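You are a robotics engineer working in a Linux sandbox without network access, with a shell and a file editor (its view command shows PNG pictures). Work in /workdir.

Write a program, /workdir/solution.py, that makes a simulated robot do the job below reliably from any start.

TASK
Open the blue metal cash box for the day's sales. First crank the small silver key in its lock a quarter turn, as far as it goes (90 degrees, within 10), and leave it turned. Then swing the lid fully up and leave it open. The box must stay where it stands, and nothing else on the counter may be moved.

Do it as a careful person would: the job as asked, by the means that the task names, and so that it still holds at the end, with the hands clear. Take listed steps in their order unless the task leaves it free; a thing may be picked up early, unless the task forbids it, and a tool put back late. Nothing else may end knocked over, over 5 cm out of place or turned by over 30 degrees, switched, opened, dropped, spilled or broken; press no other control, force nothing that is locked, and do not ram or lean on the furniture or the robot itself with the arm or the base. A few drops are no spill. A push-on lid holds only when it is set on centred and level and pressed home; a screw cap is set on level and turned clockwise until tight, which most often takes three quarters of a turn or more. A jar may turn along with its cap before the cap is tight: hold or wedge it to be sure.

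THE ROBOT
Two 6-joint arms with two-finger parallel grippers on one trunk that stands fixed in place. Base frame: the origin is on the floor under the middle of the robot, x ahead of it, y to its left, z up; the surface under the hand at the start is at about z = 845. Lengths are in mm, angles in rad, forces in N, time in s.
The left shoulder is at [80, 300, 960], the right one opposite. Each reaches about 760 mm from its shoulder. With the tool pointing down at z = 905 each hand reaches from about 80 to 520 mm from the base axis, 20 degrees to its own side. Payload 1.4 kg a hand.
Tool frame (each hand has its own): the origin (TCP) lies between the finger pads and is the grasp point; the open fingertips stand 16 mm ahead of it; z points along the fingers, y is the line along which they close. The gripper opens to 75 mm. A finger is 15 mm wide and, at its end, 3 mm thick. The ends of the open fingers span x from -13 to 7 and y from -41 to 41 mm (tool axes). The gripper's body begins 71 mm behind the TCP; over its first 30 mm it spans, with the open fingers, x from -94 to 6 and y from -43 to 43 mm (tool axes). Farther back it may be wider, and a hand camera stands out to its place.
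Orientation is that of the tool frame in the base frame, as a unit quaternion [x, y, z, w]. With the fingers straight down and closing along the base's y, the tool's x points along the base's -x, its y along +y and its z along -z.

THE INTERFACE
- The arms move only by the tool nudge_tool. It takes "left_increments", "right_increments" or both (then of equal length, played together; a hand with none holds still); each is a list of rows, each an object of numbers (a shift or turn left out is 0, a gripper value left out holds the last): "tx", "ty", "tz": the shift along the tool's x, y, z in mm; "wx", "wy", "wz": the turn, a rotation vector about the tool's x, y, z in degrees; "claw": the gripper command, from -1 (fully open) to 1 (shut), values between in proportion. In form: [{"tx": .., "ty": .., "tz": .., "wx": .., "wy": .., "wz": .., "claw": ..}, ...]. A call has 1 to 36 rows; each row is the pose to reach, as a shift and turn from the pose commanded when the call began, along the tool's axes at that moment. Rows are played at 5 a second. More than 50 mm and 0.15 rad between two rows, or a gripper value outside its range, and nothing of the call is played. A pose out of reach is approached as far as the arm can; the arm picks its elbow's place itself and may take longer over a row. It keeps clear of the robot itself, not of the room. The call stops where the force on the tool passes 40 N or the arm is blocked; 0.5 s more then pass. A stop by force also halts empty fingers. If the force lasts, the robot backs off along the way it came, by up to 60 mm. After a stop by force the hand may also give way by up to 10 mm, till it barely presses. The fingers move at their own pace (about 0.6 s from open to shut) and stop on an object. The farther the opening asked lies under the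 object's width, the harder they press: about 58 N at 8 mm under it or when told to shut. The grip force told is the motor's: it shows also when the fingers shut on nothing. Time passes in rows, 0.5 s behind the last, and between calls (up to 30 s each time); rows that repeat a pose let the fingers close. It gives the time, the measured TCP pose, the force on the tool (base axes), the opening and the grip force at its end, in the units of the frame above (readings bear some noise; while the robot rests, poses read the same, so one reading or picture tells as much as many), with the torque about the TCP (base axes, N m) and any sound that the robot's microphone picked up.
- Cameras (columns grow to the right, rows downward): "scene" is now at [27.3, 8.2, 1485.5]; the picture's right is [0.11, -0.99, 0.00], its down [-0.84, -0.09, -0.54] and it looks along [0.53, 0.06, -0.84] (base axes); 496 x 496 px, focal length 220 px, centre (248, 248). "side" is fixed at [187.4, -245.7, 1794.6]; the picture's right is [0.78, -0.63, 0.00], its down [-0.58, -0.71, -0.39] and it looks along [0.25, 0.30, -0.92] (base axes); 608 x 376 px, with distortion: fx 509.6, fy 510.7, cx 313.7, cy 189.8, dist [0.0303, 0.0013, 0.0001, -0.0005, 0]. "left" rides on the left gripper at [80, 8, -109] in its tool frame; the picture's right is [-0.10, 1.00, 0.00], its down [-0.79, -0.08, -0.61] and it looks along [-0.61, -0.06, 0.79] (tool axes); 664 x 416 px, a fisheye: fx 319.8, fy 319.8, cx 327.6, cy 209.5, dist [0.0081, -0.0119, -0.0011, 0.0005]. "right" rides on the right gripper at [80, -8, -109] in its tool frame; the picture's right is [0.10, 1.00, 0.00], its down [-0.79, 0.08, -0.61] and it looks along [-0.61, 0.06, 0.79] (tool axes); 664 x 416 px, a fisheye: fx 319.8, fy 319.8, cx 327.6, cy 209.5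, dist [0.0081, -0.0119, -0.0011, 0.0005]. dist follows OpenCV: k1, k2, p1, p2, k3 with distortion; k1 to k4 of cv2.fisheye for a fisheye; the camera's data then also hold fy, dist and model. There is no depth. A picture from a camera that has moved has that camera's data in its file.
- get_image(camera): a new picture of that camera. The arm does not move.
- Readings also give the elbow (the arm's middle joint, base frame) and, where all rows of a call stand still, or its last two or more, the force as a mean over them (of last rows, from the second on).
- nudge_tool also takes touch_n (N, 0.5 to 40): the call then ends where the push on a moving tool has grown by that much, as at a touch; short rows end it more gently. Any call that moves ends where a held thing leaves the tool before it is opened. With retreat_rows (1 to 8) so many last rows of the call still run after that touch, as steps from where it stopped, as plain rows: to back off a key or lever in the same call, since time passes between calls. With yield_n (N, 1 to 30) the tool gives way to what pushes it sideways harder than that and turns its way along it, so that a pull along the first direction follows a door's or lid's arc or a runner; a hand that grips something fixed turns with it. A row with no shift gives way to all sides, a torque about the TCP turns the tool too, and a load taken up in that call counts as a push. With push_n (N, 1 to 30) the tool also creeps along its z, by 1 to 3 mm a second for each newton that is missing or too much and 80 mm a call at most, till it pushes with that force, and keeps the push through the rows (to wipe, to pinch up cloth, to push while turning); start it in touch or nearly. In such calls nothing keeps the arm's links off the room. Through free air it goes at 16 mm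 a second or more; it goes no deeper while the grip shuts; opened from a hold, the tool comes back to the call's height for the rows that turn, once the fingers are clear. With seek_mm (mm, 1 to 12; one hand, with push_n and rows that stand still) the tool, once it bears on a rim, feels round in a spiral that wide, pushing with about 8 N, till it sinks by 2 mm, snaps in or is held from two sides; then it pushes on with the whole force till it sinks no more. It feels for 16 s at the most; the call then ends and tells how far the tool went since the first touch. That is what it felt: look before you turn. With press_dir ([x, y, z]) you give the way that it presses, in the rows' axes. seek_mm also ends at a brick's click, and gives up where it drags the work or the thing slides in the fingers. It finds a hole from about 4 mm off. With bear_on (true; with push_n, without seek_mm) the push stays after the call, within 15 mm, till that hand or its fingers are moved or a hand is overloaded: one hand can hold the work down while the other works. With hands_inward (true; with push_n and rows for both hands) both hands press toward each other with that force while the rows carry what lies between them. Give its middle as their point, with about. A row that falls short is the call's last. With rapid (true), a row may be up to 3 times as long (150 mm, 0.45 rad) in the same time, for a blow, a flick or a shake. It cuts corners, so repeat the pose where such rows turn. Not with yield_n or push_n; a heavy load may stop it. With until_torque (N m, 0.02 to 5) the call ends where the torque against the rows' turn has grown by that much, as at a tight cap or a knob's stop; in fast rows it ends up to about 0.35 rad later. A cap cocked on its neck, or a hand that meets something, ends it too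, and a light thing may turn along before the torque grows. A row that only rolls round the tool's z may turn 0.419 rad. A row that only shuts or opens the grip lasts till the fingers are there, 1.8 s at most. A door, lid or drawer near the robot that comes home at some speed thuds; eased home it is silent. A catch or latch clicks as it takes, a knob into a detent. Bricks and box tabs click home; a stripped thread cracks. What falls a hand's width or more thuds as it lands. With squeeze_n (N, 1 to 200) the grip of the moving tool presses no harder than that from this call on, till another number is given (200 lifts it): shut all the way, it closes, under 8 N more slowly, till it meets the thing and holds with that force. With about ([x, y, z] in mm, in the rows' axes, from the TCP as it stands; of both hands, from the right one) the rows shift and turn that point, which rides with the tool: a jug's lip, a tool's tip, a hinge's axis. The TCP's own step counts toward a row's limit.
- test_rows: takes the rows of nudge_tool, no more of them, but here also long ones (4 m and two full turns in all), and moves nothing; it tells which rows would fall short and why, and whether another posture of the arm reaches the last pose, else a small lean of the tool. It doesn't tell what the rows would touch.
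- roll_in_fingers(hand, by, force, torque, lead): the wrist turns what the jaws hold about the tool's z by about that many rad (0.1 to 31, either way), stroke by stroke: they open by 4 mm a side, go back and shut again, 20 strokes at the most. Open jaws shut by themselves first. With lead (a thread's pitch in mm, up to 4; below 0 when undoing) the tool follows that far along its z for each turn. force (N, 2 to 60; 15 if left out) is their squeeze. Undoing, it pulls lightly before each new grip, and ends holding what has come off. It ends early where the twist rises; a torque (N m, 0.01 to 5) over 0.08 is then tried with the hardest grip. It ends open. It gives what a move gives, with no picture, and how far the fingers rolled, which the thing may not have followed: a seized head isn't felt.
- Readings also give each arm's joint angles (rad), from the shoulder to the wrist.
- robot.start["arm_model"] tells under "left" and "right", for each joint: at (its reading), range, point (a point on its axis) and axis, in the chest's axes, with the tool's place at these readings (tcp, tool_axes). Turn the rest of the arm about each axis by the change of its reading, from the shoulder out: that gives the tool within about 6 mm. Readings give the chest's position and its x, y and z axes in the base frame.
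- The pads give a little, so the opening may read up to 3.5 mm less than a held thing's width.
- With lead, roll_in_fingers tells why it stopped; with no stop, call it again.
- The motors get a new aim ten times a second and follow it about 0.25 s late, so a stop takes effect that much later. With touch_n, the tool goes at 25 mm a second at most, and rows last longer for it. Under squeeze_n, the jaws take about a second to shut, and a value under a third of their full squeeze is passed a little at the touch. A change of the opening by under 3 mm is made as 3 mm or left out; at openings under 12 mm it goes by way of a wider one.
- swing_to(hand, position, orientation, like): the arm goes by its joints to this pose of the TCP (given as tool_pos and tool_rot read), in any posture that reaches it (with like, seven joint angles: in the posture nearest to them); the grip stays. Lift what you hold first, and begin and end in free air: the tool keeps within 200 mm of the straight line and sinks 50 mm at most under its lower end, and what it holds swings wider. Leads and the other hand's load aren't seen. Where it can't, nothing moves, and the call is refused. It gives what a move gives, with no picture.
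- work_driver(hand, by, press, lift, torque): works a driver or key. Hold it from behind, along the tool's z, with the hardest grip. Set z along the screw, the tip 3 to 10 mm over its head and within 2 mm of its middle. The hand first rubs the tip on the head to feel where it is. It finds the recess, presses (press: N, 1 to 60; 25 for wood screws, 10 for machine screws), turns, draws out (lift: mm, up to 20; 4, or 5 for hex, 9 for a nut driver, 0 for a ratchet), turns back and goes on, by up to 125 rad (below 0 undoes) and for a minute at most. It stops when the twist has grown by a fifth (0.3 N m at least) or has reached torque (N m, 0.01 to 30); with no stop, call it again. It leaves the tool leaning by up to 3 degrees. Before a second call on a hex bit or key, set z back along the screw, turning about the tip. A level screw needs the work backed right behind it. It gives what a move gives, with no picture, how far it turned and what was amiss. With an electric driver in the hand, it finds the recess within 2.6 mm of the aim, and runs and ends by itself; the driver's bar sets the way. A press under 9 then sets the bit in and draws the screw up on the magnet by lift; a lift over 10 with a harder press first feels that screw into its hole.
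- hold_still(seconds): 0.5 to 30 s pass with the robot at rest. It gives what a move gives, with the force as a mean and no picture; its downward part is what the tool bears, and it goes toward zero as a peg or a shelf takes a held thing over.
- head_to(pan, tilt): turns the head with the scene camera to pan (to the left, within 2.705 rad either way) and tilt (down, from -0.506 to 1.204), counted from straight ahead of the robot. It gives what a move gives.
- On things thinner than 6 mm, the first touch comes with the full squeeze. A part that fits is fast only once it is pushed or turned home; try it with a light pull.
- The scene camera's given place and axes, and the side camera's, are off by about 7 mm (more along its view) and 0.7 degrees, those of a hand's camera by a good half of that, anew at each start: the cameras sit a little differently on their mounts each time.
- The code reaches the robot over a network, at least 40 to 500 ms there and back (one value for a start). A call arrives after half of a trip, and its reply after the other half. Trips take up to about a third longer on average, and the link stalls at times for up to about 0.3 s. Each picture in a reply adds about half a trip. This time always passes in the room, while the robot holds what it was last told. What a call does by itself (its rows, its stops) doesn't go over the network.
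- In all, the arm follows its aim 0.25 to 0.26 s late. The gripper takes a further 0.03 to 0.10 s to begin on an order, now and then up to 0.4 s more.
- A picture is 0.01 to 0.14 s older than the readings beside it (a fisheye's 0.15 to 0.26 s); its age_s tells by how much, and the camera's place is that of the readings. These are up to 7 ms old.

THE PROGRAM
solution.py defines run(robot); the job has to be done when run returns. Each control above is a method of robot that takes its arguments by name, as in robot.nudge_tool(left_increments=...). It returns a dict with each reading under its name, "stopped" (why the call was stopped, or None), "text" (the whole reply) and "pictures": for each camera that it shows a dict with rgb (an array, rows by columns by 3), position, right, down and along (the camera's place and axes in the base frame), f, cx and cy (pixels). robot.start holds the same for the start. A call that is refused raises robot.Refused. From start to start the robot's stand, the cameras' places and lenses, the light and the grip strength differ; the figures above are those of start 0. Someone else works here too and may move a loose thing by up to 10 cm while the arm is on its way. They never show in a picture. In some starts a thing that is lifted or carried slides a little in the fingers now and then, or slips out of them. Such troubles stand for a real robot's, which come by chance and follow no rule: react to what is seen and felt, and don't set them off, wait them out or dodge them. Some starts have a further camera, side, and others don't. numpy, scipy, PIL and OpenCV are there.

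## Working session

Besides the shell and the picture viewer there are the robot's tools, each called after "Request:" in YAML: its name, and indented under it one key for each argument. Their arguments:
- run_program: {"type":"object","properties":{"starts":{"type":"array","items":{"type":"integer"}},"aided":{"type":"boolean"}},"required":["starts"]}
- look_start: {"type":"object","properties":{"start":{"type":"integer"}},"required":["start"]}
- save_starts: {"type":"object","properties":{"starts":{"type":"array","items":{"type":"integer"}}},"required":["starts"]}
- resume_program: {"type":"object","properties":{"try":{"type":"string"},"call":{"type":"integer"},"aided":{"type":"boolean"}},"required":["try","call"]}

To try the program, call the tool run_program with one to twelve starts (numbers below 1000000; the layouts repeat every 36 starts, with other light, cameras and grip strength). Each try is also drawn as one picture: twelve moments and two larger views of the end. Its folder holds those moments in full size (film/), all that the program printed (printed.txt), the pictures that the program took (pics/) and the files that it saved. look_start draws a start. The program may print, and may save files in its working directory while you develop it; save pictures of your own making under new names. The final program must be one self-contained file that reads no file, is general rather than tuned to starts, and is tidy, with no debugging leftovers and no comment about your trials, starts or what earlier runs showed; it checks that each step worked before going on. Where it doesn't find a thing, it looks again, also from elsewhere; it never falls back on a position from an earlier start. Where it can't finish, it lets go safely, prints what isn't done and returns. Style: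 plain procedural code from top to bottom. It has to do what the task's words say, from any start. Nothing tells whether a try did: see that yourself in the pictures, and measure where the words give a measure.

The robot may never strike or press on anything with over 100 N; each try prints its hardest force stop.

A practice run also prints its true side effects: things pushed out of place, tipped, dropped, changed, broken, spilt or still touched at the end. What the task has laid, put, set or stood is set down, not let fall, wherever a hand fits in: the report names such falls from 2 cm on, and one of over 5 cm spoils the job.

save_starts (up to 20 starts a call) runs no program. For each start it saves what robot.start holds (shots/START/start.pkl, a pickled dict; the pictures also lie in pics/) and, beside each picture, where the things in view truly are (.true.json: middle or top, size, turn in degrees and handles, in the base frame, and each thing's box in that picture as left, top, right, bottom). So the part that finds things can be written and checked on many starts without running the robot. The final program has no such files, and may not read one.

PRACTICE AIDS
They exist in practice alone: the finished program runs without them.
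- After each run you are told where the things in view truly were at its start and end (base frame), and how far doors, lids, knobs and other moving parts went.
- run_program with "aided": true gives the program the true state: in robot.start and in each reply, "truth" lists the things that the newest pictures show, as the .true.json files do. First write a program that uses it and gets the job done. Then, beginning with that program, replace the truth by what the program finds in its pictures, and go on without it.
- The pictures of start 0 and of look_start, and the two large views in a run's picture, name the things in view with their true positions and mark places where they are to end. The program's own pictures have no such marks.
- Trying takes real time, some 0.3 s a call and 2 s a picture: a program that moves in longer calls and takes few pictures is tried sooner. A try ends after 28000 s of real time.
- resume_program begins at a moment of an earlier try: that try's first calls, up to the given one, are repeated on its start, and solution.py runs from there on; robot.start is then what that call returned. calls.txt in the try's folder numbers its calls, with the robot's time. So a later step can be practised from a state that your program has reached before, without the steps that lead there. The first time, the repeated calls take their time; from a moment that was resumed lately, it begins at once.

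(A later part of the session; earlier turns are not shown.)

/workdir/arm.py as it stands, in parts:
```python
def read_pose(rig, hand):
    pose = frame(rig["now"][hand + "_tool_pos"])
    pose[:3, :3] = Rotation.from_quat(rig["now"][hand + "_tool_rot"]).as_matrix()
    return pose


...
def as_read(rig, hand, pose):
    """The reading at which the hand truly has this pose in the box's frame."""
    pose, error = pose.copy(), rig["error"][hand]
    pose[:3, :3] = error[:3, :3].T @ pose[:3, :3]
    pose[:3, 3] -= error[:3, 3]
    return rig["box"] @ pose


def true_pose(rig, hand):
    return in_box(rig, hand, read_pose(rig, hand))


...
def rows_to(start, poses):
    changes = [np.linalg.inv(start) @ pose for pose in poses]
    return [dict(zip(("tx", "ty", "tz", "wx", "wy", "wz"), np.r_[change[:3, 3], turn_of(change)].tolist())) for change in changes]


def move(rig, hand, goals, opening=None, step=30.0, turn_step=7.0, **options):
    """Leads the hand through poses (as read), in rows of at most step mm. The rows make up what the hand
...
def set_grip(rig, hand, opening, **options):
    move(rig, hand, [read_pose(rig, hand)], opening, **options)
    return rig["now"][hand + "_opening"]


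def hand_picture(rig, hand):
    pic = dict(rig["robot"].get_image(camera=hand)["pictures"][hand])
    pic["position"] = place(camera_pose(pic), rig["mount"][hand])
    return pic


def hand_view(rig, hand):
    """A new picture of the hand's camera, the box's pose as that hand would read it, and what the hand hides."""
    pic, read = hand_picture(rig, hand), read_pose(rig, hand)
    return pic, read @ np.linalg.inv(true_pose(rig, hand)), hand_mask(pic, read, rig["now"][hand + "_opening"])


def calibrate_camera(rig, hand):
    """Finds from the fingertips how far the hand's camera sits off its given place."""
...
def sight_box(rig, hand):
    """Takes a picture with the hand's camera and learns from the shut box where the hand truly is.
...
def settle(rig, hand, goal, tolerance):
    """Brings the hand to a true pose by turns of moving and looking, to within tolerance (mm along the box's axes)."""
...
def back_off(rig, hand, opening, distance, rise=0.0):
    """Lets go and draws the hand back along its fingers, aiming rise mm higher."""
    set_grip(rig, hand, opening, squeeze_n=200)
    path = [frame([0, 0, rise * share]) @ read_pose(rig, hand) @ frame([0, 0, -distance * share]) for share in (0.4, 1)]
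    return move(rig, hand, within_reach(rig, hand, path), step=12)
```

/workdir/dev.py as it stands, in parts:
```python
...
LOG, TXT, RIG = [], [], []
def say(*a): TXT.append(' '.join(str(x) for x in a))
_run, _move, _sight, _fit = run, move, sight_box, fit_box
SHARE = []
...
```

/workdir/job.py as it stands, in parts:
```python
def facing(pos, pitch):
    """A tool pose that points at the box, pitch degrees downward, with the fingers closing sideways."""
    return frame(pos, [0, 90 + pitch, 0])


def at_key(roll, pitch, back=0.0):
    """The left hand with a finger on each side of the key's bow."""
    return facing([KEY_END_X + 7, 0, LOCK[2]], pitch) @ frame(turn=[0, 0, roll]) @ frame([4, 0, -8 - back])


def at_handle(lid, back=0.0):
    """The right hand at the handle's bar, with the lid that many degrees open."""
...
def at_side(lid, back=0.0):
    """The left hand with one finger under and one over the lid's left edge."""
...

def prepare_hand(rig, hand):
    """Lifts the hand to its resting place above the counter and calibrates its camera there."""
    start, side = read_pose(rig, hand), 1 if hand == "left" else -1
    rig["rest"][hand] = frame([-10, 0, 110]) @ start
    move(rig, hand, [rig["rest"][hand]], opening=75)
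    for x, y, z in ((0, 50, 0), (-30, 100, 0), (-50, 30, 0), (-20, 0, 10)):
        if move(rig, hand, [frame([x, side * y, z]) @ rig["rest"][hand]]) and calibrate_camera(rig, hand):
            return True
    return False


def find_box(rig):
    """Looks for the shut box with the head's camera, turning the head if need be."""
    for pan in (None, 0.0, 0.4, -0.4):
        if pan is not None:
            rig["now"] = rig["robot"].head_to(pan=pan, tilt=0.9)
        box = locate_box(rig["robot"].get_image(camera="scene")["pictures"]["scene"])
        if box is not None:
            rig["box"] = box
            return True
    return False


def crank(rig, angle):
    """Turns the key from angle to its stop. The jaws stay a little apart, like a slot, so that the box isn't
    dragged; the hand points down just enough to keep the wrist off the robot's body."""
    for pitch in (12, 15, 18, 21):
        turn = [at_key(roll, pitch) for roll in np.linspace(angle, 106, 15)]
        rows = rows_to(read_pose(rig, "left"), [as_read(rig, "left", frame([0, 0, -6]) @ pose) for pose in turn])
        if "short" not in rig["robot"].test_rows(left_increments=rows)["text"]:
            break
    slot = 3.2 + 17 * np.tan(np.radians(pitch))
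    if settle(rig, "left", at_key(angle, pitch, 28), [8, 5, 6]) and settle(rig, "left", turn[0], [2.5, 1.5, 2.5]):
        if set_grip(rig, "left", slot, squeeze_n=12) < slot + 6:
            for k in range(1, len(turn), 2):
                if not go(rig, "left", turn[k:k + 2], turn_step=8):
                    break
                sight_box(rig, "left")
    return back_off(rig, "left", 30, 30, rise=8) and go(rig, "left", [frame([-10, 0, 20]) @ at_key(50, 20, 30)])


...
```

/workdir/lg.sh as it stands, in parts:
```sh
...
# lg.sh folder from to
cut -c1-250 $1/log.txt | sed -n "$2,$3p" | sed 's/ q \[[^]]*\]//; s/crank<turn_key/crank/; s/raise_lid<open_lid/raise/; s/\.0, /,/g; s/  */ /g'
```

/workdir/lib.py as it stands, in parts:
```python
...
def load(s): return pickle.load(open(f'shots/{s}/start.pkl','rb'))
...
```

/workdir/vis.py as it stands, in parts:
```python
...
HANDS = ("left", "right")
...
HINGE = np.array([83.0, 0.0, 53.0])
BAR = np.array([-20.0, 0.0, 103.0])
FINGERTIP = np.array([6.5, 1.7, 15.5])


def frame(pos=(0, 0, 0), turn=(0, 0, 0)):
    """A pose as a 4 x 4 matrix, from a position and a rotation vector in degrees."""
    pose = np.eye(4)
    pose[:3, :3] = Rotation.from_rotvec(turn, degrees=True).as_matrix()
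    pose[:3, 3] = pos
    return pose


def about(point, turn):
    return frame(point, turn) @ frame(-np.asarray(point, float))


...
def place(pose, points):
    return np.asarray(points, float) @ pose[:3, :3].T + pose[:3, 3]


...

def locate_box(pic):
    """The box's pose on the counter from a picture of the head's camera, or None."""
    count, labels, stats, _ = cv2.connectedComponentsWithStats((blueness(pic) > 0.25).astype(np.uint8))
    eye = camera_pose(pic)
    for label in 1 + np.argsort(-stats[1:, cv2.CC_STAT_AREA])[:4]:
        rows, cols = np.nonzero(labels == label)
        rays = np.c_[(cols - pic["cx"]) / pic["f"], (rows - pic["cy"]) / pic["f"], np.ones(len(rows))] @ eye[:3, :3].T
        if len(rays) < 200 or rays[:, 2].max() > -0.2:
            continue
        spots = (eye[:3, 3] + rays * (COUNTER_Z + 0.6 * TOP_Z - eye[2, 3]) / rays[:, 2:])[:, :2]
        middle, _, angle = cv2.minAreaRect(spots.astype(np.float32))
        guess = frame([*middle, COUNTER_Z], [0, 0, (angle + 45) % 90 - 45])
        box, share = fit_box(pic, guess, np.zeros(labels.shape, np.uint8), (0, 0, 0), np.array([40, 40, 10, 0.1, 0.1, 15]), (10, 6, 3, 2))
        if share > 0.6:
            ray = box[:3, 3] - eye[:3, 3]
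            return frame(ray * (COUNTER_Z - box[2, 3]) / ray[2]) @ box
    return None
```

Request:
run_program:
  starts: [10,11,12,13,14,15]
  aided: true

```text
start 10: the program ran to its end; ended at 123 s after 81 calls; force stops 0; side effects: none; picture: runs/012_start10/film.png
truly, at the start (base frame, mm): cash box key middle [381.0, 0.0, 885.0], turned to -0.0 degrees (shut 0.0, open 90.0); cash box lid middle [468.0, 0.0, 920.0], turned to -0.0 degrees (shut 0.0, open 100.0); soy sauce bottle middle [630.0, -315.0, 942.0], turned -160.0 degrees; credit slip middle [650.0, 322.0, 846.0], its own corners [[585.0, 286.0, 845.0], [712.0, 282.0, 845.0], [715.0, 358.0, 845.0], [588.0, 362.0, 845.0]], 100% lying open; fish sauce bottle middle [640.0, -230.0, 930.0], turned -50.0 degrees; empty refill bottle middle [650.0, 225.0, 942.0], turned -90.0 degrees; coin middle [625.0, 440.0, 846.0], turned -90.0 degrees; soy sauce bottle middle [645.0, -400.0, 942.0], turned 70.0 degrees; soy sauce cap middle [630.0, -315.0, 1033.0], turned -160.0 degrees; fish sauce cap middle [640.0, -230.0, 1011.0], turned -50.0 degrees; kitchen scale tare button middle [619.0, -105.0, 864.0], slid to -0.0 (shut 0.0, open 2.0); coin middle [680.0, 400.0, 846.0], turned -40.0 degrees; soy sauce bottle middle [635.0, -480.0, 942.0], turned 25.0 degrees; refill bottle cap middle [650.0, 225.0, 1033.0], turned -90.0 degrees; soy sauce cap middle [645.0, -400.0, 1033.0], turned 70.0 degrees; cash box middle [468.0, 0.0, 873.0], turned -90.0 degrees
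truly, at the end (base frame, mm): cash box key middle [382.0, -4.0, 880.0], turned to 90.0 degrees (shut 0.0, open 90.0); cash box lid middle [588.0, 0.0, 976.0], turned to 100.0 degrees (shut 0.0, open 100.0); soy sauce cap middle [630.0, -315.0, 1033.0], turned -160.0 degrees; soy sauce bottle middle [630.0, -315.0, 942.0], turned -160.0 degrees; fish sauce cap middle [640.0, -230.0, 1011.0], turned -50.0 degrees; refill bottle cap middle [650.0, 225.0, 1033.0], turned -90.0 degrees; fish sauce bottle middle [640.0, -230.0, 930.0], turned -50.0 degrees; empty refill bottle middle [650.0, 225.0, 942.0], turned -90.0 degrees; soy sauce bottle middle [645.0, -400.0, 942.0], turned 70.0 degrees; credit slip middle [650.0, 322.0, 846.0], its own corners [[585.0, 286.0, 845.0], [712.0, 282.0, 845.0], [715.0, 358.0, 845.0], [588.0, 362.0, 845.0]], 100% lying open; soy sauce cap middle [635.0, -480.0, 1033.0], turned 25.0 degrees; coin middle [625.0, 440.0, 846.0], turned -90.0 degrees; soy sauce bottle middle [635.0, -480.0, 942.0], turned 25.0 degrees; kitchen scale tare button middle [619.0, -105.0, 864.0], slid to -0.0 (shut 0.0, open 2.0); cash box middle [468.0, 1.0, 873.0], turned -90.0 degrees; coin middle [680.0, 400.0, 846.0], turned -40.0 degrees
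truly, parts that move: cash box key turns from 0 (shut) to 90 (open) degrees: -0 at the start, -0 to 90 on the way, 90 at the end; cash box lid turns from 0 (shut) to 100 (open) degrees: -0 at the start, -0 to 100 on the way, 100 at the end; kitchen scale tare button slides from 0 (shut) to 2 (open) mm: -0 at the start, -0 to -0 on the way, -0 at the end
Done: the key is turned and the lid is open.

start 11: the program ran to its end; ended at 124 s after 83 calls; force stops 0; side effects: none; picture: runs/012_start11/film.png
truly, at the start (base frame, mm): cash box key middle [431.0, 0.0, 885.0], turned to -0.0 degrees (shut 0.0, open 90.0); cash box lid middle [518.0, 0.0, 920.0], turned to -0.0 degrees (shut 0.0, open 100.0); soy sauce bottle middle [680.0, -315.0, 942.0], turned -160.0 degrees; fish sauce bottle middle [690.0, -230.0, 930.0], turned -50.0 degrees; credit slip middle [700.0, 322.0, 846.0], its own corners [[635.0, 286.0, 845.0], [762.0, 282.0, 845.0], [765.0, 358.0, 845.0], [638.0, 362.0, 845.0]], 100% lying open; empty refill bottle middle [700.0, 225.0, 942.0], turned -90.0 degrees; soy sauce bottle middle [695.0, -400.0, 942.0], turned 70.0 degrees; soy sauce cap middle [680.0, -315.0, 1033.0], turned -160.0 degrees; cash box middle [518.0, 0.0, 873.0], turned -90.0 degrees; fish sauce cap middle [690.0, -230.0, 1011.0], turned -50.0 degrees; kitchen scale tare button middle [669.0, -105.0, 864.0], slid to -0.0 (shut 0.0, open 2.0); soy sauce bottle middle [685.0, -480.0, 942.0], turned 25.0 degrees; refill bottle cap middle [700.0, 225.0, 1033.0], turned -90.0 degrees; soy sauce cap middle [695.0, -400.0, 1033.0], turned 70.0 degrees; top counter drawer middle [639.0, 538.0, 731.0], slid to 0.0 (shut 0.0, open 475.0); soy sauce cap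 middle [685.0, -480.0, 1033.0], turned 25.0 degrees
truly, at the end (base frame, mm): cash box key middle [431.0, -5.0, 880.0], turned to 90.0 degrees (shut 0.0, open 90.0); cash box lid middle [637.0, 0.0, 976.0], turned to 100.0 degrees (shut 0.0, open 100.0); soy sauce cap middle [680.0, -315.0, 1033.0], turned -160.0 degrees; soy sauce bottle middle [680.0, -315.0, 942.0], turned -160.0 degrees; fish sauce cap middle [690.0, -230.0, 1011.0], turned -50.0 degrees; fish sauce bottle middle [690.0, -230.0, 930.0], turned -50.0 degrees; refill bottle cap middle [700.0, 225.0, 1033.0], turned -90.0 degrees; soy sauce cap middle [695.0, -400.0, 1033.0], turned 70.0 degrees; empty refill bottle middle [700.0, 225.0, 942.0], turned -90.0 degrees; soy sauce bottle middle [695.0, -400.0, 942.0], turned 70.0 degrees; credit slip middle [700.0, 322.0, 846.0], its own corners [[635.0, 286.0, 845.0], [762.0, 282.0, 845.0], [765.0, 358.0, 845.0], [638.0, 362.0, 845.0]], 100% lying open; soy sauce cap middle [685.0, -480.0, 1033.0], turned 25.0 degrees; coin middle [675.0, 440.0, 846.0], turned -90.0 degrees; soy sauce bottle middle [685.0, -480.0, 942.0], turned 25.0 degrees; cash box middle [517.0, 0.0, 873.0], turned -90.0 degrees; kitchen scale tare button middle [669.0, -105.0, 864.0], slid to -0.0 (shut 0.0, open 2.0)
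truly, parts that move: cash box key turns from 0 (shut) to 90 (open) degrees: -0 at the start, -0 to 90 on the way, 90 at the end; cash box lid turns from 0 (shut) to 100 (open) degrees: -0 at the start, -0 to 100 on the way, 100 at the end; kitchen scale tare button slides from 0 (shut) to 2 (open) mm: -0 at the start, -0 to -0 on the way, -0 at the end; top counter drawer slides from 0 (shut) to 475 (open) mm: 0 at the start, 0 to 0 on the way, 0 at the end; right counter cupboard door turns from 0 (shut) to 108 (open) degrees: 0 at the start, 0 to 0 on the way, 0 at the end; left counter cupboard door turns from 0 (shut) to 108 (open) degrees: 0 at the start, 0 to 0 on the way, 0 at the end
Done: the key is turned and the lid is open.

start 12: the program ran to its end; ended at 120 s after 79 calls; force stops 0; side effects: none; picture: runs/012_start12/film.png
truly, at the start (base frame, mm): cash box key middle [381.0, 0.0, 885.0], turned to -0.0 degrees (shut 0.0, open 90.0); cash box lid middle [468.0, 0.0, 920.0], turned to -0.0 degrees (shut 0.0, open 100.0); soy sauce bottle middle [630.0, -315.0, 942.0], turned -160.0 degrees; fish sauce bottle middle [640.0, -230.0, 930.0], turned -50.0 degrees; credit slip middle [650.0, 322.0, 846.0], its own corners [[585.0, 286.0, 845.0], [712.0, 282.0, 845.0], [715.0, 358.0, 845.0], [588.0, 362.0, 845.0]], 100% lying open; empty refill bottle middle [650.0, 225.0, 942.0], turned -90.0 degrees; soy sauce bottle middle [645.0, -400.0, 942.0], turned 70.0 degrees; coin middle [625.0, 440.0, 846.0], turned -90.0 degrees; soy sauce cap middle [630.0, -315.0, 1033.0], turned -160.0 degrees; fish sauce cap middle [640.0, -230.0, 1011.0], turned -50.0 degrees; kitchen scale tare button middle [619.0, -105.0, 864.0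], slid to -0.0 (shut 0.0, open 2.0); soy sauce bottle middle [635.0, -480.0, 942.0], turned 25.0 degrees; refill bottle cap middle [650.0, 225.0, 1033.0], turned -90.0 degrees; coin middle [680.0, 400.0, 846.0], turned -40.0 degrees; cash box middle [468.0, 0.0, 873.0], turned -90.0 degrees; soy sauce cap middle [645.0, -400.0, 1033.0], turned 70.0 degrees
truly, at the end (base frame, mm): cash box key middle [383.0, -6.0, 880.0], turned to 90.0 degrees (shut 0.0, open 90.0); cash box lid middle [589.0, 0.0, 976.0], turned to 100.0 degrees (shut 0.0, open 100.0); soy sauce cap middle [630.0, -315.0, 1033.0], turned -160.0 degrees; soy sauce bottle middle [630.0, -315.0, 942.0], turned -160.0 degrees; fish sauce cap middle [640.0, -230.0, 1011.0], turned -50.0 degrees; refill bottle cap middle [650.0, 225.0, 1033.0], turned -90.0 degrees; fish sauce bottle middle [640.0, -230.0, 930.0], turned -50.0 degrees; empty refill bottle middle [650.0, 225.0, 942.0], turned -90.0 degrees; soy sauce cap middle [645.0, -400.0, 1033.0], turned 70.0 degrees; soy sauce bottle middle [645.0, -400.0, 942.0], turned 70.0 degrees; credit slip middle [650.0, 322.0, 846.0], its own corners [[585.0, 286.0, 845.0], [712.0, 282.0, 845.0], [715.0, 358.0, 845.0], [588.0, 362.0, 845.0]], 100% lying open; soy sauce cap middle [635.0, -480.0, 1033.0], turned 25.0 degrees; soy sauce bottle middle [635.0, -480.0, 942.0], turned 25.0 degrees; coin middle [625.0, 440.0, 846.0], turned -90.0 degrees; kitchen scale tare button middle [619.0, -105.0, 864.0], slid to -0.0 (shut 0.0, open 2.0); cash box middle [469.0, -1.0, 873.0], turned -90.0 degrees
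truly, parts that move: cash box key turns from 0 (shut) to 90 (open) degrees: -0 at the start, -0 to 90 on the way, 90 at the end; cash box lid turns from 0 (shut) to 100 (open) degrees: -0 at the start, -0 to 100 on the way, 100 at the end; kitchen scale tare button slides from 0 (shut) to 2 (open) mm: -0 at the start, -0 to -0 on the way, -0 at the end
Done: the key is turned and the lid is open.

start 13: the program ran to its end; ended at 105 s after 77 calls; force stops 0; side effects: none; picture: runs/012_start13/film.png
truly, at the start (base frame, mm): cash box key middle [431.0, 0.0, 885.0], turned to -0.0 degrees (shut 0.0, open 90.0); cash box lid middle [518.0, 0.0, 920.0], turned to -0.0 degrees (shut 0.0, open 100.0); soy sauce bottle middle [680.0, -315.0, 942.0], turned -160.0 degrees; fish sauce bottle middle [690.0, -230.0, 930.0], turned -50.0 degrees; credit slip middle [700.0, 322.0, 846.0], its own corners [[635.0, 286.0, 845.0], [762.0, 282.0, 845.0], [765.0, 358.0, 845.0], [638.0, 362.0, 845.0]], 100% lying open; empty refill bottle middle [700.0, 225.0, 942.0], turned -90.0 degrees; soy sauce bottle middle [695.0, -400.0, 942.0], turned 70.0 degrees; soy sauce cap middle [680.0, -315.0, 1033.0], turned -160.0 degrees; cash box middle [518.0, 0.0, 873.0], turned -90.0 degrees; fish sauce cap middle [690.0, -230.0, 1011.0], turned -50.0 degrees; kitchen scale tare button middle [669.0, -105.0, 864.0], slid to -0.0 (shut 0.0, open 2.0); soy sauce bottle middle [685.0, -480.0, 942.0], turned 25.0 degrees; refill bottle cap middle [700.0, 225.0, 1033.0], turned -90.0 degrees; soy sauce cap middle [695.0, -400.0, 1033.0], turned 70.0 degrees; soy sauce cap middle [685.0, -480.0, 1033.0], turned 25.0 degrees; top counter drawer middle [639.0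, 538.0, 731.0], slid to 0.0 (shut 0.0, open 475.0)
truly, at the end (base frame, mm): cash box key middle [434.0, -5.0, 880.0], turned to 90.0 degrees (shut 0.0, open 90.0); cash box lid middle [640.0, 1.0, 976.0], turned to 100.0 degrees (shut 0.0, open 100.0); soy sauce cap middle [680.0, -315.0, 1033.0], turned -160.0 degrees; soy sauce bottle middle [680.0, -315.0, 942.0], turned -160.0 degrees; fish sauce cap middle [690.0, -230.0, 1011.0], turned -50.0 degrees; fish sauce bottle middle [690.0, -230.0, 930.0], turned -50.0 degrees; refill bottle cap middle [700.0, 225.0, 1033.0], turned -90.0 degrees; soy sauce cap middle [695.0, -400.0, 1033.0], turned 70.0 degrees; empty refill bottle middle [700.0, 225.0, 942.0], turned -90.0 degrees; soy sauce bottle middle [695.0, -400.0, 942.0], turned 70.0 degrees; credit slip middle [700.0, 322.0, 846.0], its own corners [[635.0, 286.0, 845.0], [762.0, 282.0, 845.0], [765.0, 358.0, 845.0], [638.0, 362.0, 845.0]], 100% lying open; soy sauce cap middle [685.0, -480.0, 1033.0], turned 25.0 degrees; coin middle [675.0, 440.0, 846.0], turned -90.0 degrees; soy sauce bottle middle [685.0, -480.0, 942.0], turned 25.0 degrees; cash box middle [521.0, 0.0, 873.0], turned -90.0 degrees; kitchen scale tare button middle [669.0, -105.0, 864.0], slid to -0.0 (shut 0.0, open 2.0)
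truly, parts that move: cash box key turns from 0 (shut) to 90 (open) degrees: -0 at the start, -0 to 90 on the way, 90 at the end; cash box lid turns from 0 (shut) to 100 (open) degrees: -0 at the start, -0 to 100 on the way, 100 at the end; kitchen scale tare button slides from 0 (shut) to 2 (open) mm: -0 at the start, -0 to -0 on the way, -0 at the end; top counter drawer slides from 0 (shut) to 475 (open) mm: 0 at the start, 0 to 0 on the way, 0 at the end; right counter cupboard door turns from 0 (shut) to 108 (open) degrees: 0 at the start, 0 to 0 on the way, 0 at the end; left counter cupboard door turns from 0 (shut) to 108 (open) degrees: 0 at the start, 0 to 0 on the way, 0 at the end
Done: the key is turned and the lid is open.

start 14: the program ran to its end; ended at 108 s after 77 calls; force stops 0; side effects: none; picture: runs/012_start14/film.png
truly, at the start (base frame, mm): cash box key middle [381.0, 0.0, 885.0], turned to -0.0 degrees (shut 0.0, open 90.0); cash box lid middle [468.0, 0.0, 920.0], turned to -0.0 degrees (shut 0.0, open 100.0); soy sauce bottle middle [630.0, -315.0, 942.0], turned -160.0 degrees; fish sauce bottle middle [640.0, -230.0, 930.0], turned -50.0 degrees; credit slip middle [650.0, 322.0, 846.0], its own corners [[585.0, 286.0, 845.0], [712.0, 282.0, 845.0], [715.0, 358.0, 845.0], [588.0, 362.0, 845.0]], 100% lying open; empty refill bottle middle [650.0, 225.0, 942.0], turned -90.0 degrees; soy sauce bottle middle [645.0, -400.0, 942.0], turned 70.0 degrees; soy sauce cap middle [630.0, -315.0, 1033.0], turned -160.0 degrees; fish sauce cap middle [640.0, -230.0, 1011.0], turned -50.0 degrees; kitchen scale tare button middle [619.0, -105.0, 864.0], slid to -0.0 (shut 0.0, open 2.0); soy sauce bottle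 middle [635.0, -480.0, 942.0], turned 25.0 degrees; coin middle [680.0, 400.0, 846.0], turned -40.0 degrees; refill bottle cap middle [650.0, 225.0, 1033.0], turned -90.0 degrees; soy sauce cap middle [645.0, -400.0, 1033.0], turned 70.0 degrees; cash box middle [468.0, 0.0, 873.0], turned -90.0 degrees; soy sauce cap middle [635.0, -480.0, 1033.0], turned 25.0 degrees
truly, at the end (base frame, mm): cash box key middle [386.0, -6.0, 880.0], turned to 90.0 degrees (shut 0.0, open 90.0); cash box lid middle [592.0, 2.0, 976.0], turned to 100.0 degrees (shut 0.0, open 100.0); soy sauce cap middle [630.0, -315.0, 1033.0], turned -160.0 degrees; soy sauce bottle middle [630.0, -315.0, 942.0], turned -160.0 degrees; fish sauce cap middle [640.0, -230.0, 1011.0], turned -50.0 degrees; refill bottle cap middle [650.0, 225.0, 1033.0], turned -90.0 degrees; fish sauce bottle middle [640.0, -230.0, 930.0], turned -50.0 degrees; soy sauce cap middle [645.0, -400.0, 1033.0], turned 70.0 degrees; empty refill bottle middle [650.0, 225.0, 942.0], turned -90.0 degrees; soy sauce bottle middle [645.0, -400.0, 942.0], turned 70.0 degrees; credit slip middle [650.0, 322.0, 846.0], its own corners [[585.0, 286.0, 845.0], [712.0, 282.0, 845.0], [715.0, 358.0, 845.0], [588.0, 362.0, 845.0]], 100% lying open; soy sauce cap middle [635.0, -480.0, 1033.0], turned 25.0 degrees; coin middle [625.0, 440.0, 846.0], turned -90.0 degrees; soy sauce bottle middle [635.0, -480.0, 942.0], turned 25.0 degrees; kitchen scale tare button middle [619.0, -105.0, 864.0], slid to -0.0 (shut 0.0, open 2.0); cash box middle [472.0, 1.0, 873.0], turned -89.0 degrees
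truly, parts that move: cash box key turns from 0 (shut) to 90 (open) degrees: -0 at the start, -0 to 90 on the way, 90 at the end; cash box lid turns from 0 (shut) to 100 (open) degrees: -0 at the start, -0 to 100 on the way, 100 at the end; kitchen scale tare button slides from 0 (shut) to 2 (open) mm: -0 at the start, -0 to -0 on the way, -0 at the end
Done: the key is turned and the lid is open.

start 15: the program ran to its end; ended at 103 s after 77 calls; force stops 0; side effects: none; picture: runs/012_start15/film.png
truly, at the start (base frame, mm): cash box key middle [431.0, 0.0, 885.0], turned to -0.0 degrees (shut 0.0, open 90.0); cash box lid middle [518.0, 0.0, 920.0], turned to -0.0 degrees (shut 0.0, open 100.0); soy sauce bottle middle [680.0, -315.0, 942.0], turned -160.0 degrees; fish sauce bottle middle [690.0, -230.0, 930.0], turned -50.0 degrees; credit slip middle [700.0, 322.0, 846.0], its own corners [[635.0, 286.0, 845.0], [762.0, 282.0, 845.0], [765.0, 358.0, 845.0], [638.0, 362.0, 845.0]], 100% lying open; empty refill bottle middle [700.0, 225.0, 942.0], turned -90.0 degrees; coin middle [675.0, 440.0, 846.0], turned -90.0 degrees; soy sauce bottle middle [695.0, -400.0, 942.0], turned 70.0 degrees; soy sauce cap middle [680.0, -315.0, 1033.0], turned -160.0 degrees; cash box middle [518.0, 0.0, 873.0], turned -90.0 degrees; fish sauce cap middle [690.0, -230.0, 1011.0], turned -50.0 degrees; kitchen scale tare button middle [669.0, -105.0, 864.0], slid to -0.0 (shut 0.0, open 2.0); soy sauce bottle middle [685.0, -480.0, 942.0], turned 25.0 degrees; refill bottle cap middle [700.0, 225.0, 1033.0], turned -90.0 degrees; soy sauce cap middle [695.0, -400.0, 1033.0], turned 70.0 degrees; coin middle [730.0, 400.0, 846.0], turned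 -40.0 degrees
truly, at the end (base frame, mm): cash box key middle [434.0, -6.0, 880.0], turned to 90.0 degrees (shut 0.0, open 90.0); cash box lid middle [640.0, 2.0, 976.0], turned to 100.0 degrees (shut 0.0, open 100.0); soy sauce cap middle [680.0, -315.0, 1033.0], turned -160.0 degrees; soy sauce bottle middle [680.0, -315.0, 942.0], turned -160.0 degrees; fish sauce cap middle [690.0, -230.0, 1011.0], turned -50.0 degrees; refill bottle cap middle [700.0, 225.0, 1033.0], turned -90.0 degrees; fish sauce bottle middle [690.0, -230.0, 930.0], turned -50.0 degrees; soy sauce cap middle [695.0, -400.0, 1033.0], turned 70.0 degrees; empty refill bottle middle [700.0, 225.0, 942.0], turned -90.0 degrees; soy sauce bottle middle [695.0, -400.0, 942.0], turned 70.0 degrees; credit slip middle [700.0, 322.0, 846.0], its own corners [[635.0, 286.0, 845.0], [762.0, 282.0, 845.0], [765.0, 358.0, 845.0], [638.0, 362.0, 845.0]], 100% lying open; soy sauce cap middle [685.0, -480.0, 1033.0], turned 25.0 degrees; cash box middle [521.0, 0.0, 873.0], turned -89.0 degrees; coin middle [675.0, 440.0, 846.0], turned -90.0 degrees; soy sauce bottle middle [685.0, -480.0, 942.0], turned 25.0 degrees; kitchen scale tare button middle [669.0, -105.0, 864.0], slid to -0.0 (shut 0.0, open 2.0)
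truly, parts that move: cash box key turns from 0 (shut) to 90 (open) degrees: -0 at the start, -0 to 90 on the way, 90 at the end; cash box lid turns from 0 (shut) to 100 (open) degrees: -0 at the start, -0 to 100 on the way, 100 at the end; kitchen scale tare button slides from 0 (shut) to 2 (open) mm: -0 at the start, -0 to -0 on the way, -0 at the end; left counter cupboard door turns from 0 (shut) to 108 (open) degrees: 0 at the start, 0 to 0 on the way, 0 at the end
Done: the key is turned and the lid is open.
```

```bash
cd /workdir && for f in runs/012_*; do echo $f $(grep -h -E "^(key|lid|open|mid)" $f/log.txt | cut -c1-40 | sed -E 's/(\.[0-9])[0-9]+/\1/' | tr '\n' ';'); grep -h -E "FAILED|False" $f/log.txt | cut -c1-200; done; python - <<'E'
import pickle,glob,re,numpy as np
for f in sorted(glob.glob('runs/012*')):
    L=pickle.load(open(f+'/log.pkl','rb')); keys=set()
    F=0
    for tag,r,c in L:
        keys|=set(r)
        for l in r['text'].split('\n'):
            if not re.match(r'(left_|right_|clock|chest|head|left joints|right joints)',l) and c['call']=='nudge_tool' and l.strip(): print('  ',f[5:],tag,l[:170])
        for h in ('left','right'):
            if h+'_ft_force' in r: F=max(F,np.linalg.norm(r[h+'_ft_force']))
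    sh=[max(eval(x)) for x in re.findall(r'sight . \w+ (\[[^\]]*\])',open(f+'/log.txt').read())]
    print(f,'maxF',round(F,1),'shares',sorted(sh)[:4],len(sh), 'calib pics',sum(1 for t,r,c in L if 'calibrate' in t))
print(keys)
E
grep -h "back_off<crank<" runs/012*/log.txt | cut -c1-200 | sed 's/  */ /g; s/<turn_key//' | cut -c1-110
```

```text
runs/012_start10 key 0.0;key 90.0;lid 26.5 26.0;mid 24.0;open 100.0 100.0;
runs/012_start11 key 0.0;key 90.0;lid 26.8 26.0;mid 24.0;open 102.0 102.0;
runs/012_start12 key 0.0;key 90.0;lid 26.3 26.0;mid 26.0;open 102.0 102.0;
   sight l False [0.0, 0.17] true [-111.7    6.7   34.9] z [  0.9 -11.7] roll 60.1 err [-1.4  9.5 -1. ] [ 2.6 -1.   0.1] key=51.7 lid=-0.0 box=[468.0, 0.0, -90.0]
runs/012_start13 key 0.0;key 90.0;lid 26.7 24.0;mid 22.0;open 104.0 100.0;
runs/012_start14 key 0.0;key 90.0;lid 26.1 24.0;mid 22.0;open 104.0 102.0;
runs/012_start15 key 0.0;key 90.0;lid 26.4 26.0;mid 26.0;open 102.0 98.0;
   012_start10 70:move right hand out of reach, approached as far as the arm can: row 1 (row 1: the arm can't take that pose from this posture; short by 0.0 mm and 0.07 rad)
runs/012_start10 maxF 8.3 shares [0.7, 0.78, 0.85, 0.9] 21 calib pics 2
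runs/012_start11 maxF 13.3 shares [0.76, 0.81, 0.82, 0.83] 22 calib pics 2
runs/012_start12 maxF 9.3 shares [0.17, 0.86, 0.89, 0.92] 20 calib pics 2
runs/012_start13 maxF 9.0 shares [0.77, 0.83, 0.87, 0.9] 19 calib pics 2
runs/012_start14 maxF 10.0 shares [0.78, 0.79, 0.85, 0.85] 19 calib pics 2
runs/012_start15 maxF 9.7 shares [0.85, 0.85, 0.92, 0.92] 19 calib pics 2
{'_n', 'left_joint angles', 'chest position', 'pictures', 'taken', 'truth', 'right_joint angles', 'right_opening', 'right_grasp_force', 'left_mean force', 'left_opening', 'right_wrist_torque', 'text', 'right_mean force', 'head pan, tilt', 'left_ft_force', 'left_wrist_torque', 'left_elbow', 'left_tool_rot', 'chest axes', "left joints allow a turn about the tool's z of", 'right_tool_pos', 'right_ft_force', "right joints allow a turn about the tool's z of", 'right_elbow', 'right_tool_rot', 'clock', 'every row is in reach', 'left_grasp_force', 'stopped', 'left_tool_pos'}
#38 43.0 back_off<crank l true [-141.4 1. 44.4] miss [-1.2 2.3 4.8] [-0.9 -0.3 1.4] F [ 2.1 -2.4 -2.7] o 29.6 
#40 45.2 back_off<crank l true [-141.8 7.6 32. ] miss [-0.5 -3.1 16.1] [-3.3 -1.7 0.6] F [ 2.7 -4. -4.8] o 30.
#40 44.9 back_off<crank l true [-143. -2.1 46.2] miss [-1. 0.9 6.3] [-1. -0.7 1.2] F [ 1.8 -2.4 -3.1] o 29.7 0
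#36 35.2 back_off<crank l true [-140. -0.2 43.4] miss [-2.2 1.9 5. ] [-0.7 -0.5 0.6] F [ 2.3 -1.4 -2.6] o 30.0
#38 38.0 back_off<crank l true [-138.4 -1.2 37.9] miss [-1.2 2.7 9.8] [-1.7 -1.5 1.9] F [ 1.4 -1.9 -3.6] o 29.
#36 33.8 back_off<crank l true [-139.1 0.2 36.7] miss [-0.9 1.3 11.7] [-2.1 -1.1 1.1] F [ 2.1 -2.4 -2.5] o 30.
```

View /workdir/runs/012_start13/film.png

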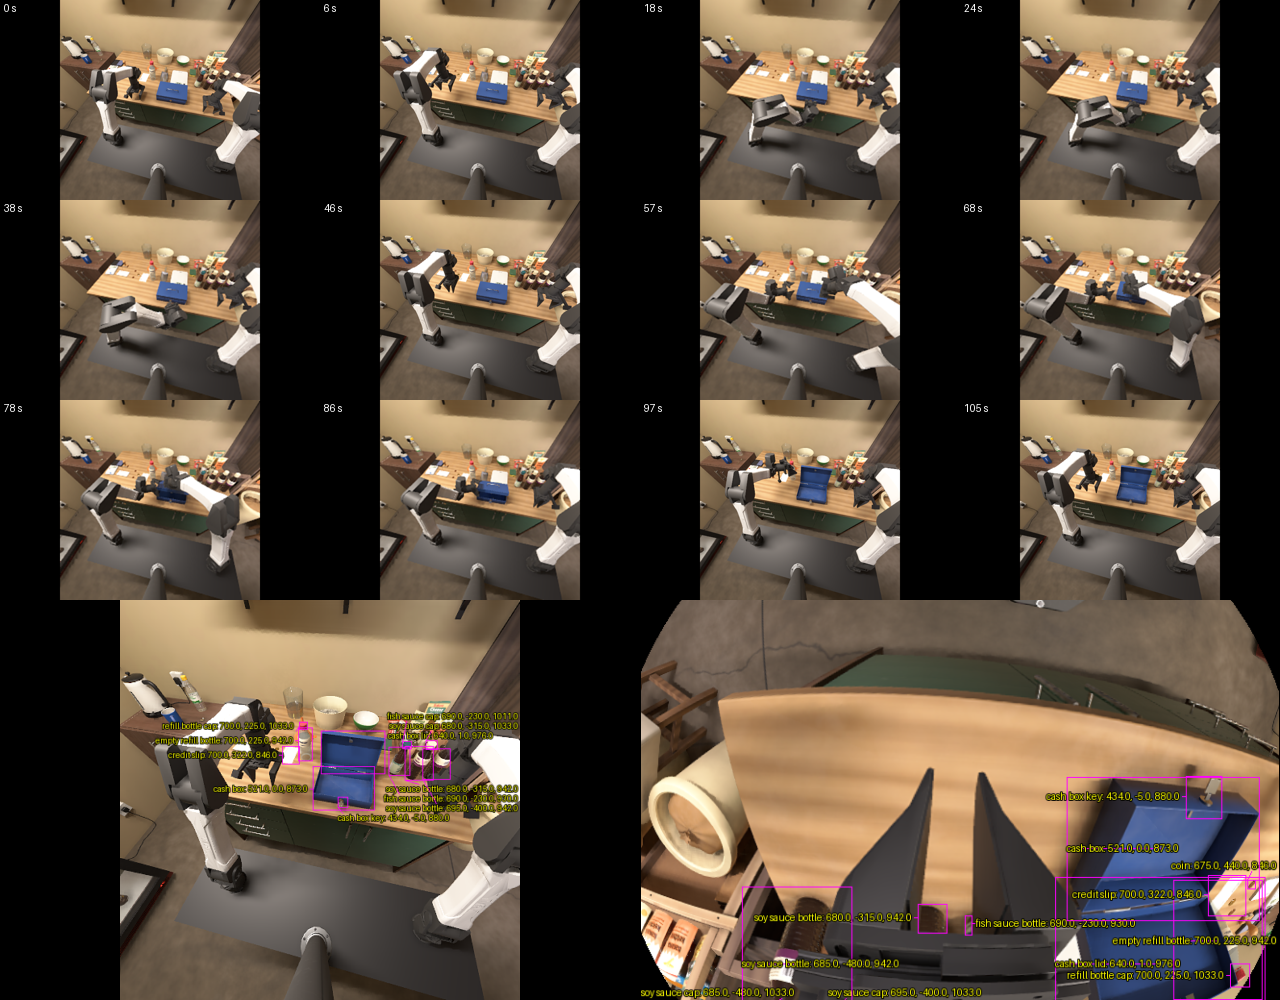

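```bash
cd /workdir && python - <<'E'
import pickle
L=pickle.load(open('runs/011_start1/log.pkl','rb')); print(L[30][1]['stopped'])
s=open('job.py').read()
a=s.index("def prepare_hand")
s=s[:a]+'''def prepare_hand(rig, hand):
    """Lifts the hand to its resting place and calibrates its camera at the first spot where the fingertips show well."""
    side = 1 if hand == "left" else -1
    rig["rest"][hand] = frame([-10, 0, 110]) @ read_pose(rig, hand)
    move(rig, hand, [rig["rest"][hand]], opening=75)
    for x, y, z in ((0, 50, 0), (-30, 100, 0), (-50, 30, 0), (-20, 0, 10)):
        if move(rig, hand, [frame([x, side * y, z]) @ rig["rest"][hand]]) and calibrate_camera(rig, hand):
            return
    print(f"The {hand} fingertips weren't seen; that camera is taken at its given place.")


def find_box(rig):
    """Looks for the shut box with the head's camera, turning the head if need be."""
    for pan in (None, 0.0, 0.4, -0.4):
        if pan is not None:
            rig["now"] = rig["robot"].head_to(pan=pan, tilt=0.9)
        box = locate_box(scene_picture(rig))
        if box is not None:
            rig["box"] = box
            return True
    return False


def crank(rig, angle):
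    """Turns the key from angle to its stop. The jaws stay a little apart, like a slot, so that the box isn't
    dragged; the hand points down just enough to keep the wrist off the robot's body."""
    for pitch in (12, 15, 18, 21):
        turn = [at_key(roll, pitch) for roll in np.linspace(angle, 106, 15)]
        rows = rows_to(read_pose(rig, "left"), [as_read(rig, "left", frame([0, 0, -6]) @ pose) for pose in turn])
        if "short" not in rig["robot"].test_rows(left_increments=rows)["text"]:
            break
    slot = 3.2 + 17 * np.tan(np.radians(pitch))
    if (settle(rig, "left", at_key(angle, pitch, 28), [8, 5, 6]) and settle(rig, "left", turn[0], [2.5, 1.5, 2.5])
            and set_grip(rig, "left", slot, squeeze_n=12) < slot + 6):
        for k in range(1, len(turn), 2):
            if not go(rig, "left", turn[k:k + 2], turn_step=8):
                break
            sight_box(rig, "left")
    return back_off(rig, "left", 30, 30, rise=8) and go(rig, "left", [frame([-10, 0, 20]) @ at_key(50, 20, 30)])


def look_at_key(rig, aside):
    """The key's turn as the left camera sees it from in front of the lock, or None."""
    if go(rig, "left", [facing([-145, aside, 80], 25)], opening=30) and sight_box(rig, "left"):
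        pic, box, _ = hand_view(rig, "left")
        return key_angle(pic, box)
    return None


def turn_key(rig, attempt):
    """Turns the key with the left hand until its camera shows it at the stop. Each attempt looks from another place."""
    if not find_box(rig):
        return False
    aside, angle = (0, 13, -10)[attempt], None
    way_in = [facing([-150, 150, 155], 60), facing([-150, 3 * aside, 135], 50)]
    if go(rig, "left", way_in) and sight_box(rig, "left"):
        angle = look_at_key(rig, aside)
    for _ in range(2):
        if angle is None or angle >= KEY_TURNED or not crank(rig, max(angle - 10 * attempt, 0)):
            break
        angle = look_at_key(rig, aside)
    go(rig, "left", way_in[::-1])
    move(rig, "left", [rig["rest"]["left"]])
    return angle is not None and angle >= KEY_TURNED


def angle_at_hand(rig, hand, pose_for):
    """The lid's angle for which pose_for comes nearest to where the hand is."""
    here = true_pose(rig, hand)[:3, 3]
    return min(range(100), key=lambda lid: np.linalg.norm(pose_for(lid)[:3, 3] - here))


def holds_handle(rig):
    return 3 < rig["now"]["right_opening"] < 10


def raise_lid(rig):
    """Takes the handle with the right hand and lifts the lid ajar, aiming a little inside the handle's arc
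    so that the trailing hand doesn't pull the box along. Gives the lid's angle as seen, or None."""
    ready = at_handle(0, 70)
    if not (go(rig, "right", [frame([0, -100, 40]) @ ready]) and go(rig, "right", [ready], opening=20) and sight_box(rig, "right")
            and settle(rig, "right", at_handle(0, 25), [8, 12, 8]) and settle(rig, "right", at_handle(0), [3, 8, 3])):
        return None
    set_grip(rig, "right", 0, squeeze_n=20)
    held = true_pose(rig, "right")
    for lid in (3, 9, 15, 20, 25, 25, 28, 31):
        shift = place(about(HINGE, [0, lid, 0]), BAR + [2, 0, -1]) - BAR
        if not (holds_handle(rig) and go(rig, "right", [frame(shift) @ held], step=5)):
            return None
        if lid >= 25:
            seen = lid_angle(*hand_view(rig, "left"))
            if seen is not None and seen >= 22 and abs(seen - angle_at_hand(rig, "right", at_handle)) < 10:
                return seen
    return None


def take_lid(rig, angle):
    """Slides the left hand's open jaws round the raised lid's edge and brings the lower finger up to it."""
    if (go(rig, "left", [at_side(angle + 3, 50), at_side(angle + 3)], step=12) and holds_handle(rig)
            and go(rig, "left", [at_side(angle + 9)], step=6)):
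        return True
    back_off(rig, "left", 66, 70)
    return False


def pass_lid_over(rig):
    """Raises the lid with the right hand and leaves it on the left hand's finger, or else eases it shut again."""
    angle = raise_lid(rig)
    taken = angle is not None and take_lid(rig, angle)
    if not taken and holds_handle(rig):
        go(rig, "right", [at_handle(lid) for lid in np.linspace(angle_at_hand(rig, "right", at_handle), 0, 12)[1:]], step=10)
    back_off(rig, "right", 20, 50)
    move(rig, "right", [frame([-40, -150, 20]) @ read_pose(rig, "right"), rig["rest"]["right"]])
    return taken


def carry_lid(rig, angles, opening):
    """Leads the lid through these angles. It may rock between the loose jaws; the stop which that causes is no failure."""
    for _ in range(4):
        now = angle_at_hand(rig, "left", at_side)
        if go(rig, "left", [at_side(lid) for lid in angles if lid > now or lid == angles[-1]], opening=opening, step=12):
            return True
        if "held thing left" not in (rig["now"]["stopped"] or ""):
            break
    return False


def swing_lid(rig):
    """Unless the lid is seen to have fallen shut, carries it over its dead point and eases it onto its stop."""
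    seen = lid_angle(*hand_view(rig, "left"))
    if (seen is None or seen > 10) and carry_lid(rig, [*range(43, 68, 5), *range(68, 93, 3)], 42):
        carry_lid(rig, range(93, 100), 52)
    back_off(rig, "left", 72, 90)


def lid_is_open(rig):
    """Whether the left camera or, failing that, the head's shows the lid standing free beyond its dead point."""
    if (lid_angle(*hand_view(rig, "left")) or 0) >= 90:
        return True
    pic = scene_picture(rig)
    return (lid_angle(pic, rig["box"], no_mask(pic)) or 0) >= 84


def open_lid(rig, attempt):
    """The right hand lifts the lid by its handle; the left, which reaches farther round, swings it fully up."""
    if not find_box(rig):
        return False
    beside, opened = frame([0, 0, 20 + 20 * attempt]) @ at_side(30, 100), False
    if (go(rig, "left", [beside], opening=66) and sight_box(rig, "left")
            and settle(rig, "left", at_side(28, 60), 10) and pass_lid_over(rig)):
        swing_lid(rig)
        opened = lid_is_open(rig)
    go(rig, "left", [beside])
    move(rig, "left", [rig["rest"]["left"]])
    return opened


def run(robot):
    rig = {"robot": robot, "now": robot.start, "box": None, "rest": {},
           "error": {hand: np.eye(4) for hand in HANDS}, "mount": {hand: np.zeros(3) for hand in HANDS}}
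    key_turned = lid_open = False
    try:
        for hand in HANDS:
            prepare_hand(rig, hand)
        key_turned = any(turn_key(rig, attempt) for attempt in range(3))
        lid_open = key_turned and any(open_lid(rig, attempt) for attempt in range(3))
    except robot.Refused as refusal:
        print("The robot refused a call:", refusal)
        for hand in HANDS:
            back_off(rig, hand, min(rig["now"][hand + "_opening"] + 20, 75), 50, rise=10)
    if lid_open:
        print("Done: the key is turned and the lid is open.")
    elif key_turned:
        print("Not done: the key is turned, but the lid isn't seen open.")
    else:
        print("Not done: the key isn't seen turned, and the lid is still shut.")
'''
open('job.py','w').write(s)

s=open('arm.py').read()
s=s.replace('''def hand_picture(rig, hand):''','''def scene_picture(rig):
    return rig["robot"].get_image(camera="scene")["pictures"]["scene"]


def hand_picture(rig, hand):''')
open('arm.py','w').write(s)

s=open('vis.py').read()
s='''"""Opens the blue cash box: the left hand turns the key, the right lifts the lid ajar, the left swings it fully up.

The arms' readings are too coarse for the key and the handle, so each hand learns where it truly is by fitting
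the box's outline to its own camera's pictures.
"""
'''+s
s=s.replace('''FINGERTIP = np.array([6.5, 1.7, 15.5])
''','''# The fingertip's corner that the hand's camera sees, in the tool's frame; y counts from the pad's face.
FINGERTIP = np.array([6.5, 1.7, 15.5])
KEY_TURNED = 85
''')
s=s.replace('''def locate_box(pic):''','''def no_mask(pic):
    return np.zeros(pic["rgb"].shape[:2], np.uint8)


def locate_box(pic):''')
s=s.replace("np.zeros(labels.shape, np.uint8)","no_mask(pic)")
open('vis.py','w').write(s)

s=open('dev.py').read()
s=s.replace("_run, _move, _sight, _fit = run, move, sight_box, fit_box","""_run, _move, _sight, _fit, _prep, _ka, _la = run, move, sight_box, fit_box, prepare_hand, key_angle, lid_angle
def prepare_hand(rig, hand):
    RIG.append(rig); return _prep(rig, hand)
def key_angle(*a):
    r = _ka(*a); say('key', r); return r
def lid_angle(*a):
    r = _la(*a); say('lid', r); return r""")
open('dev.py','w').write(s)
open('inject.py','w').write('''

# fault injection (dev only): 1st attempt loses the handle, 2nd fails at the hand-over, 3rd is stopped in the swing
STATE = {'lift': 0, 'take': 0, 'swing': 0}
_go, _take = go, take_lid
def go(rig, hand, goals, **k):
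    who = sys._getframe(1).f_code.co_name
    if who == 'raise_lid' and k.get('step') == 5:
        STATE['lift'] += 1
        if STATE['lift'] == 4:
            set_grip(rig, 'right', 30); _go(rig, 'right', [at_handle(15, 22)], step=8); set_grip(rig, 'right', 0, squeeze_n=20)
            return True
    if who == 'take_lid' and k.get('step') == 6:
        STATE['take'] += 1
        if STATE['take'] == 1: return False
    if who == 'carry_lid':
        STATE['swing'] += 1
        if STATE['swing'] == 1:
            _go(rig, hand, goals[:5], **k); rig['now'] = dict(rig['now'], stopped='stopped in row 3 (left hand): the held thing left the tool'); return False
    return _go(rig, hand, goals, **k)
''')
E
cat vis.py arm.py job.py dev.py inject.py > solution.py; python -c "import solution"
```

```text
stopped in row 3 (left hand): the held thing left the tool; the commanded pose is now the measured one
```

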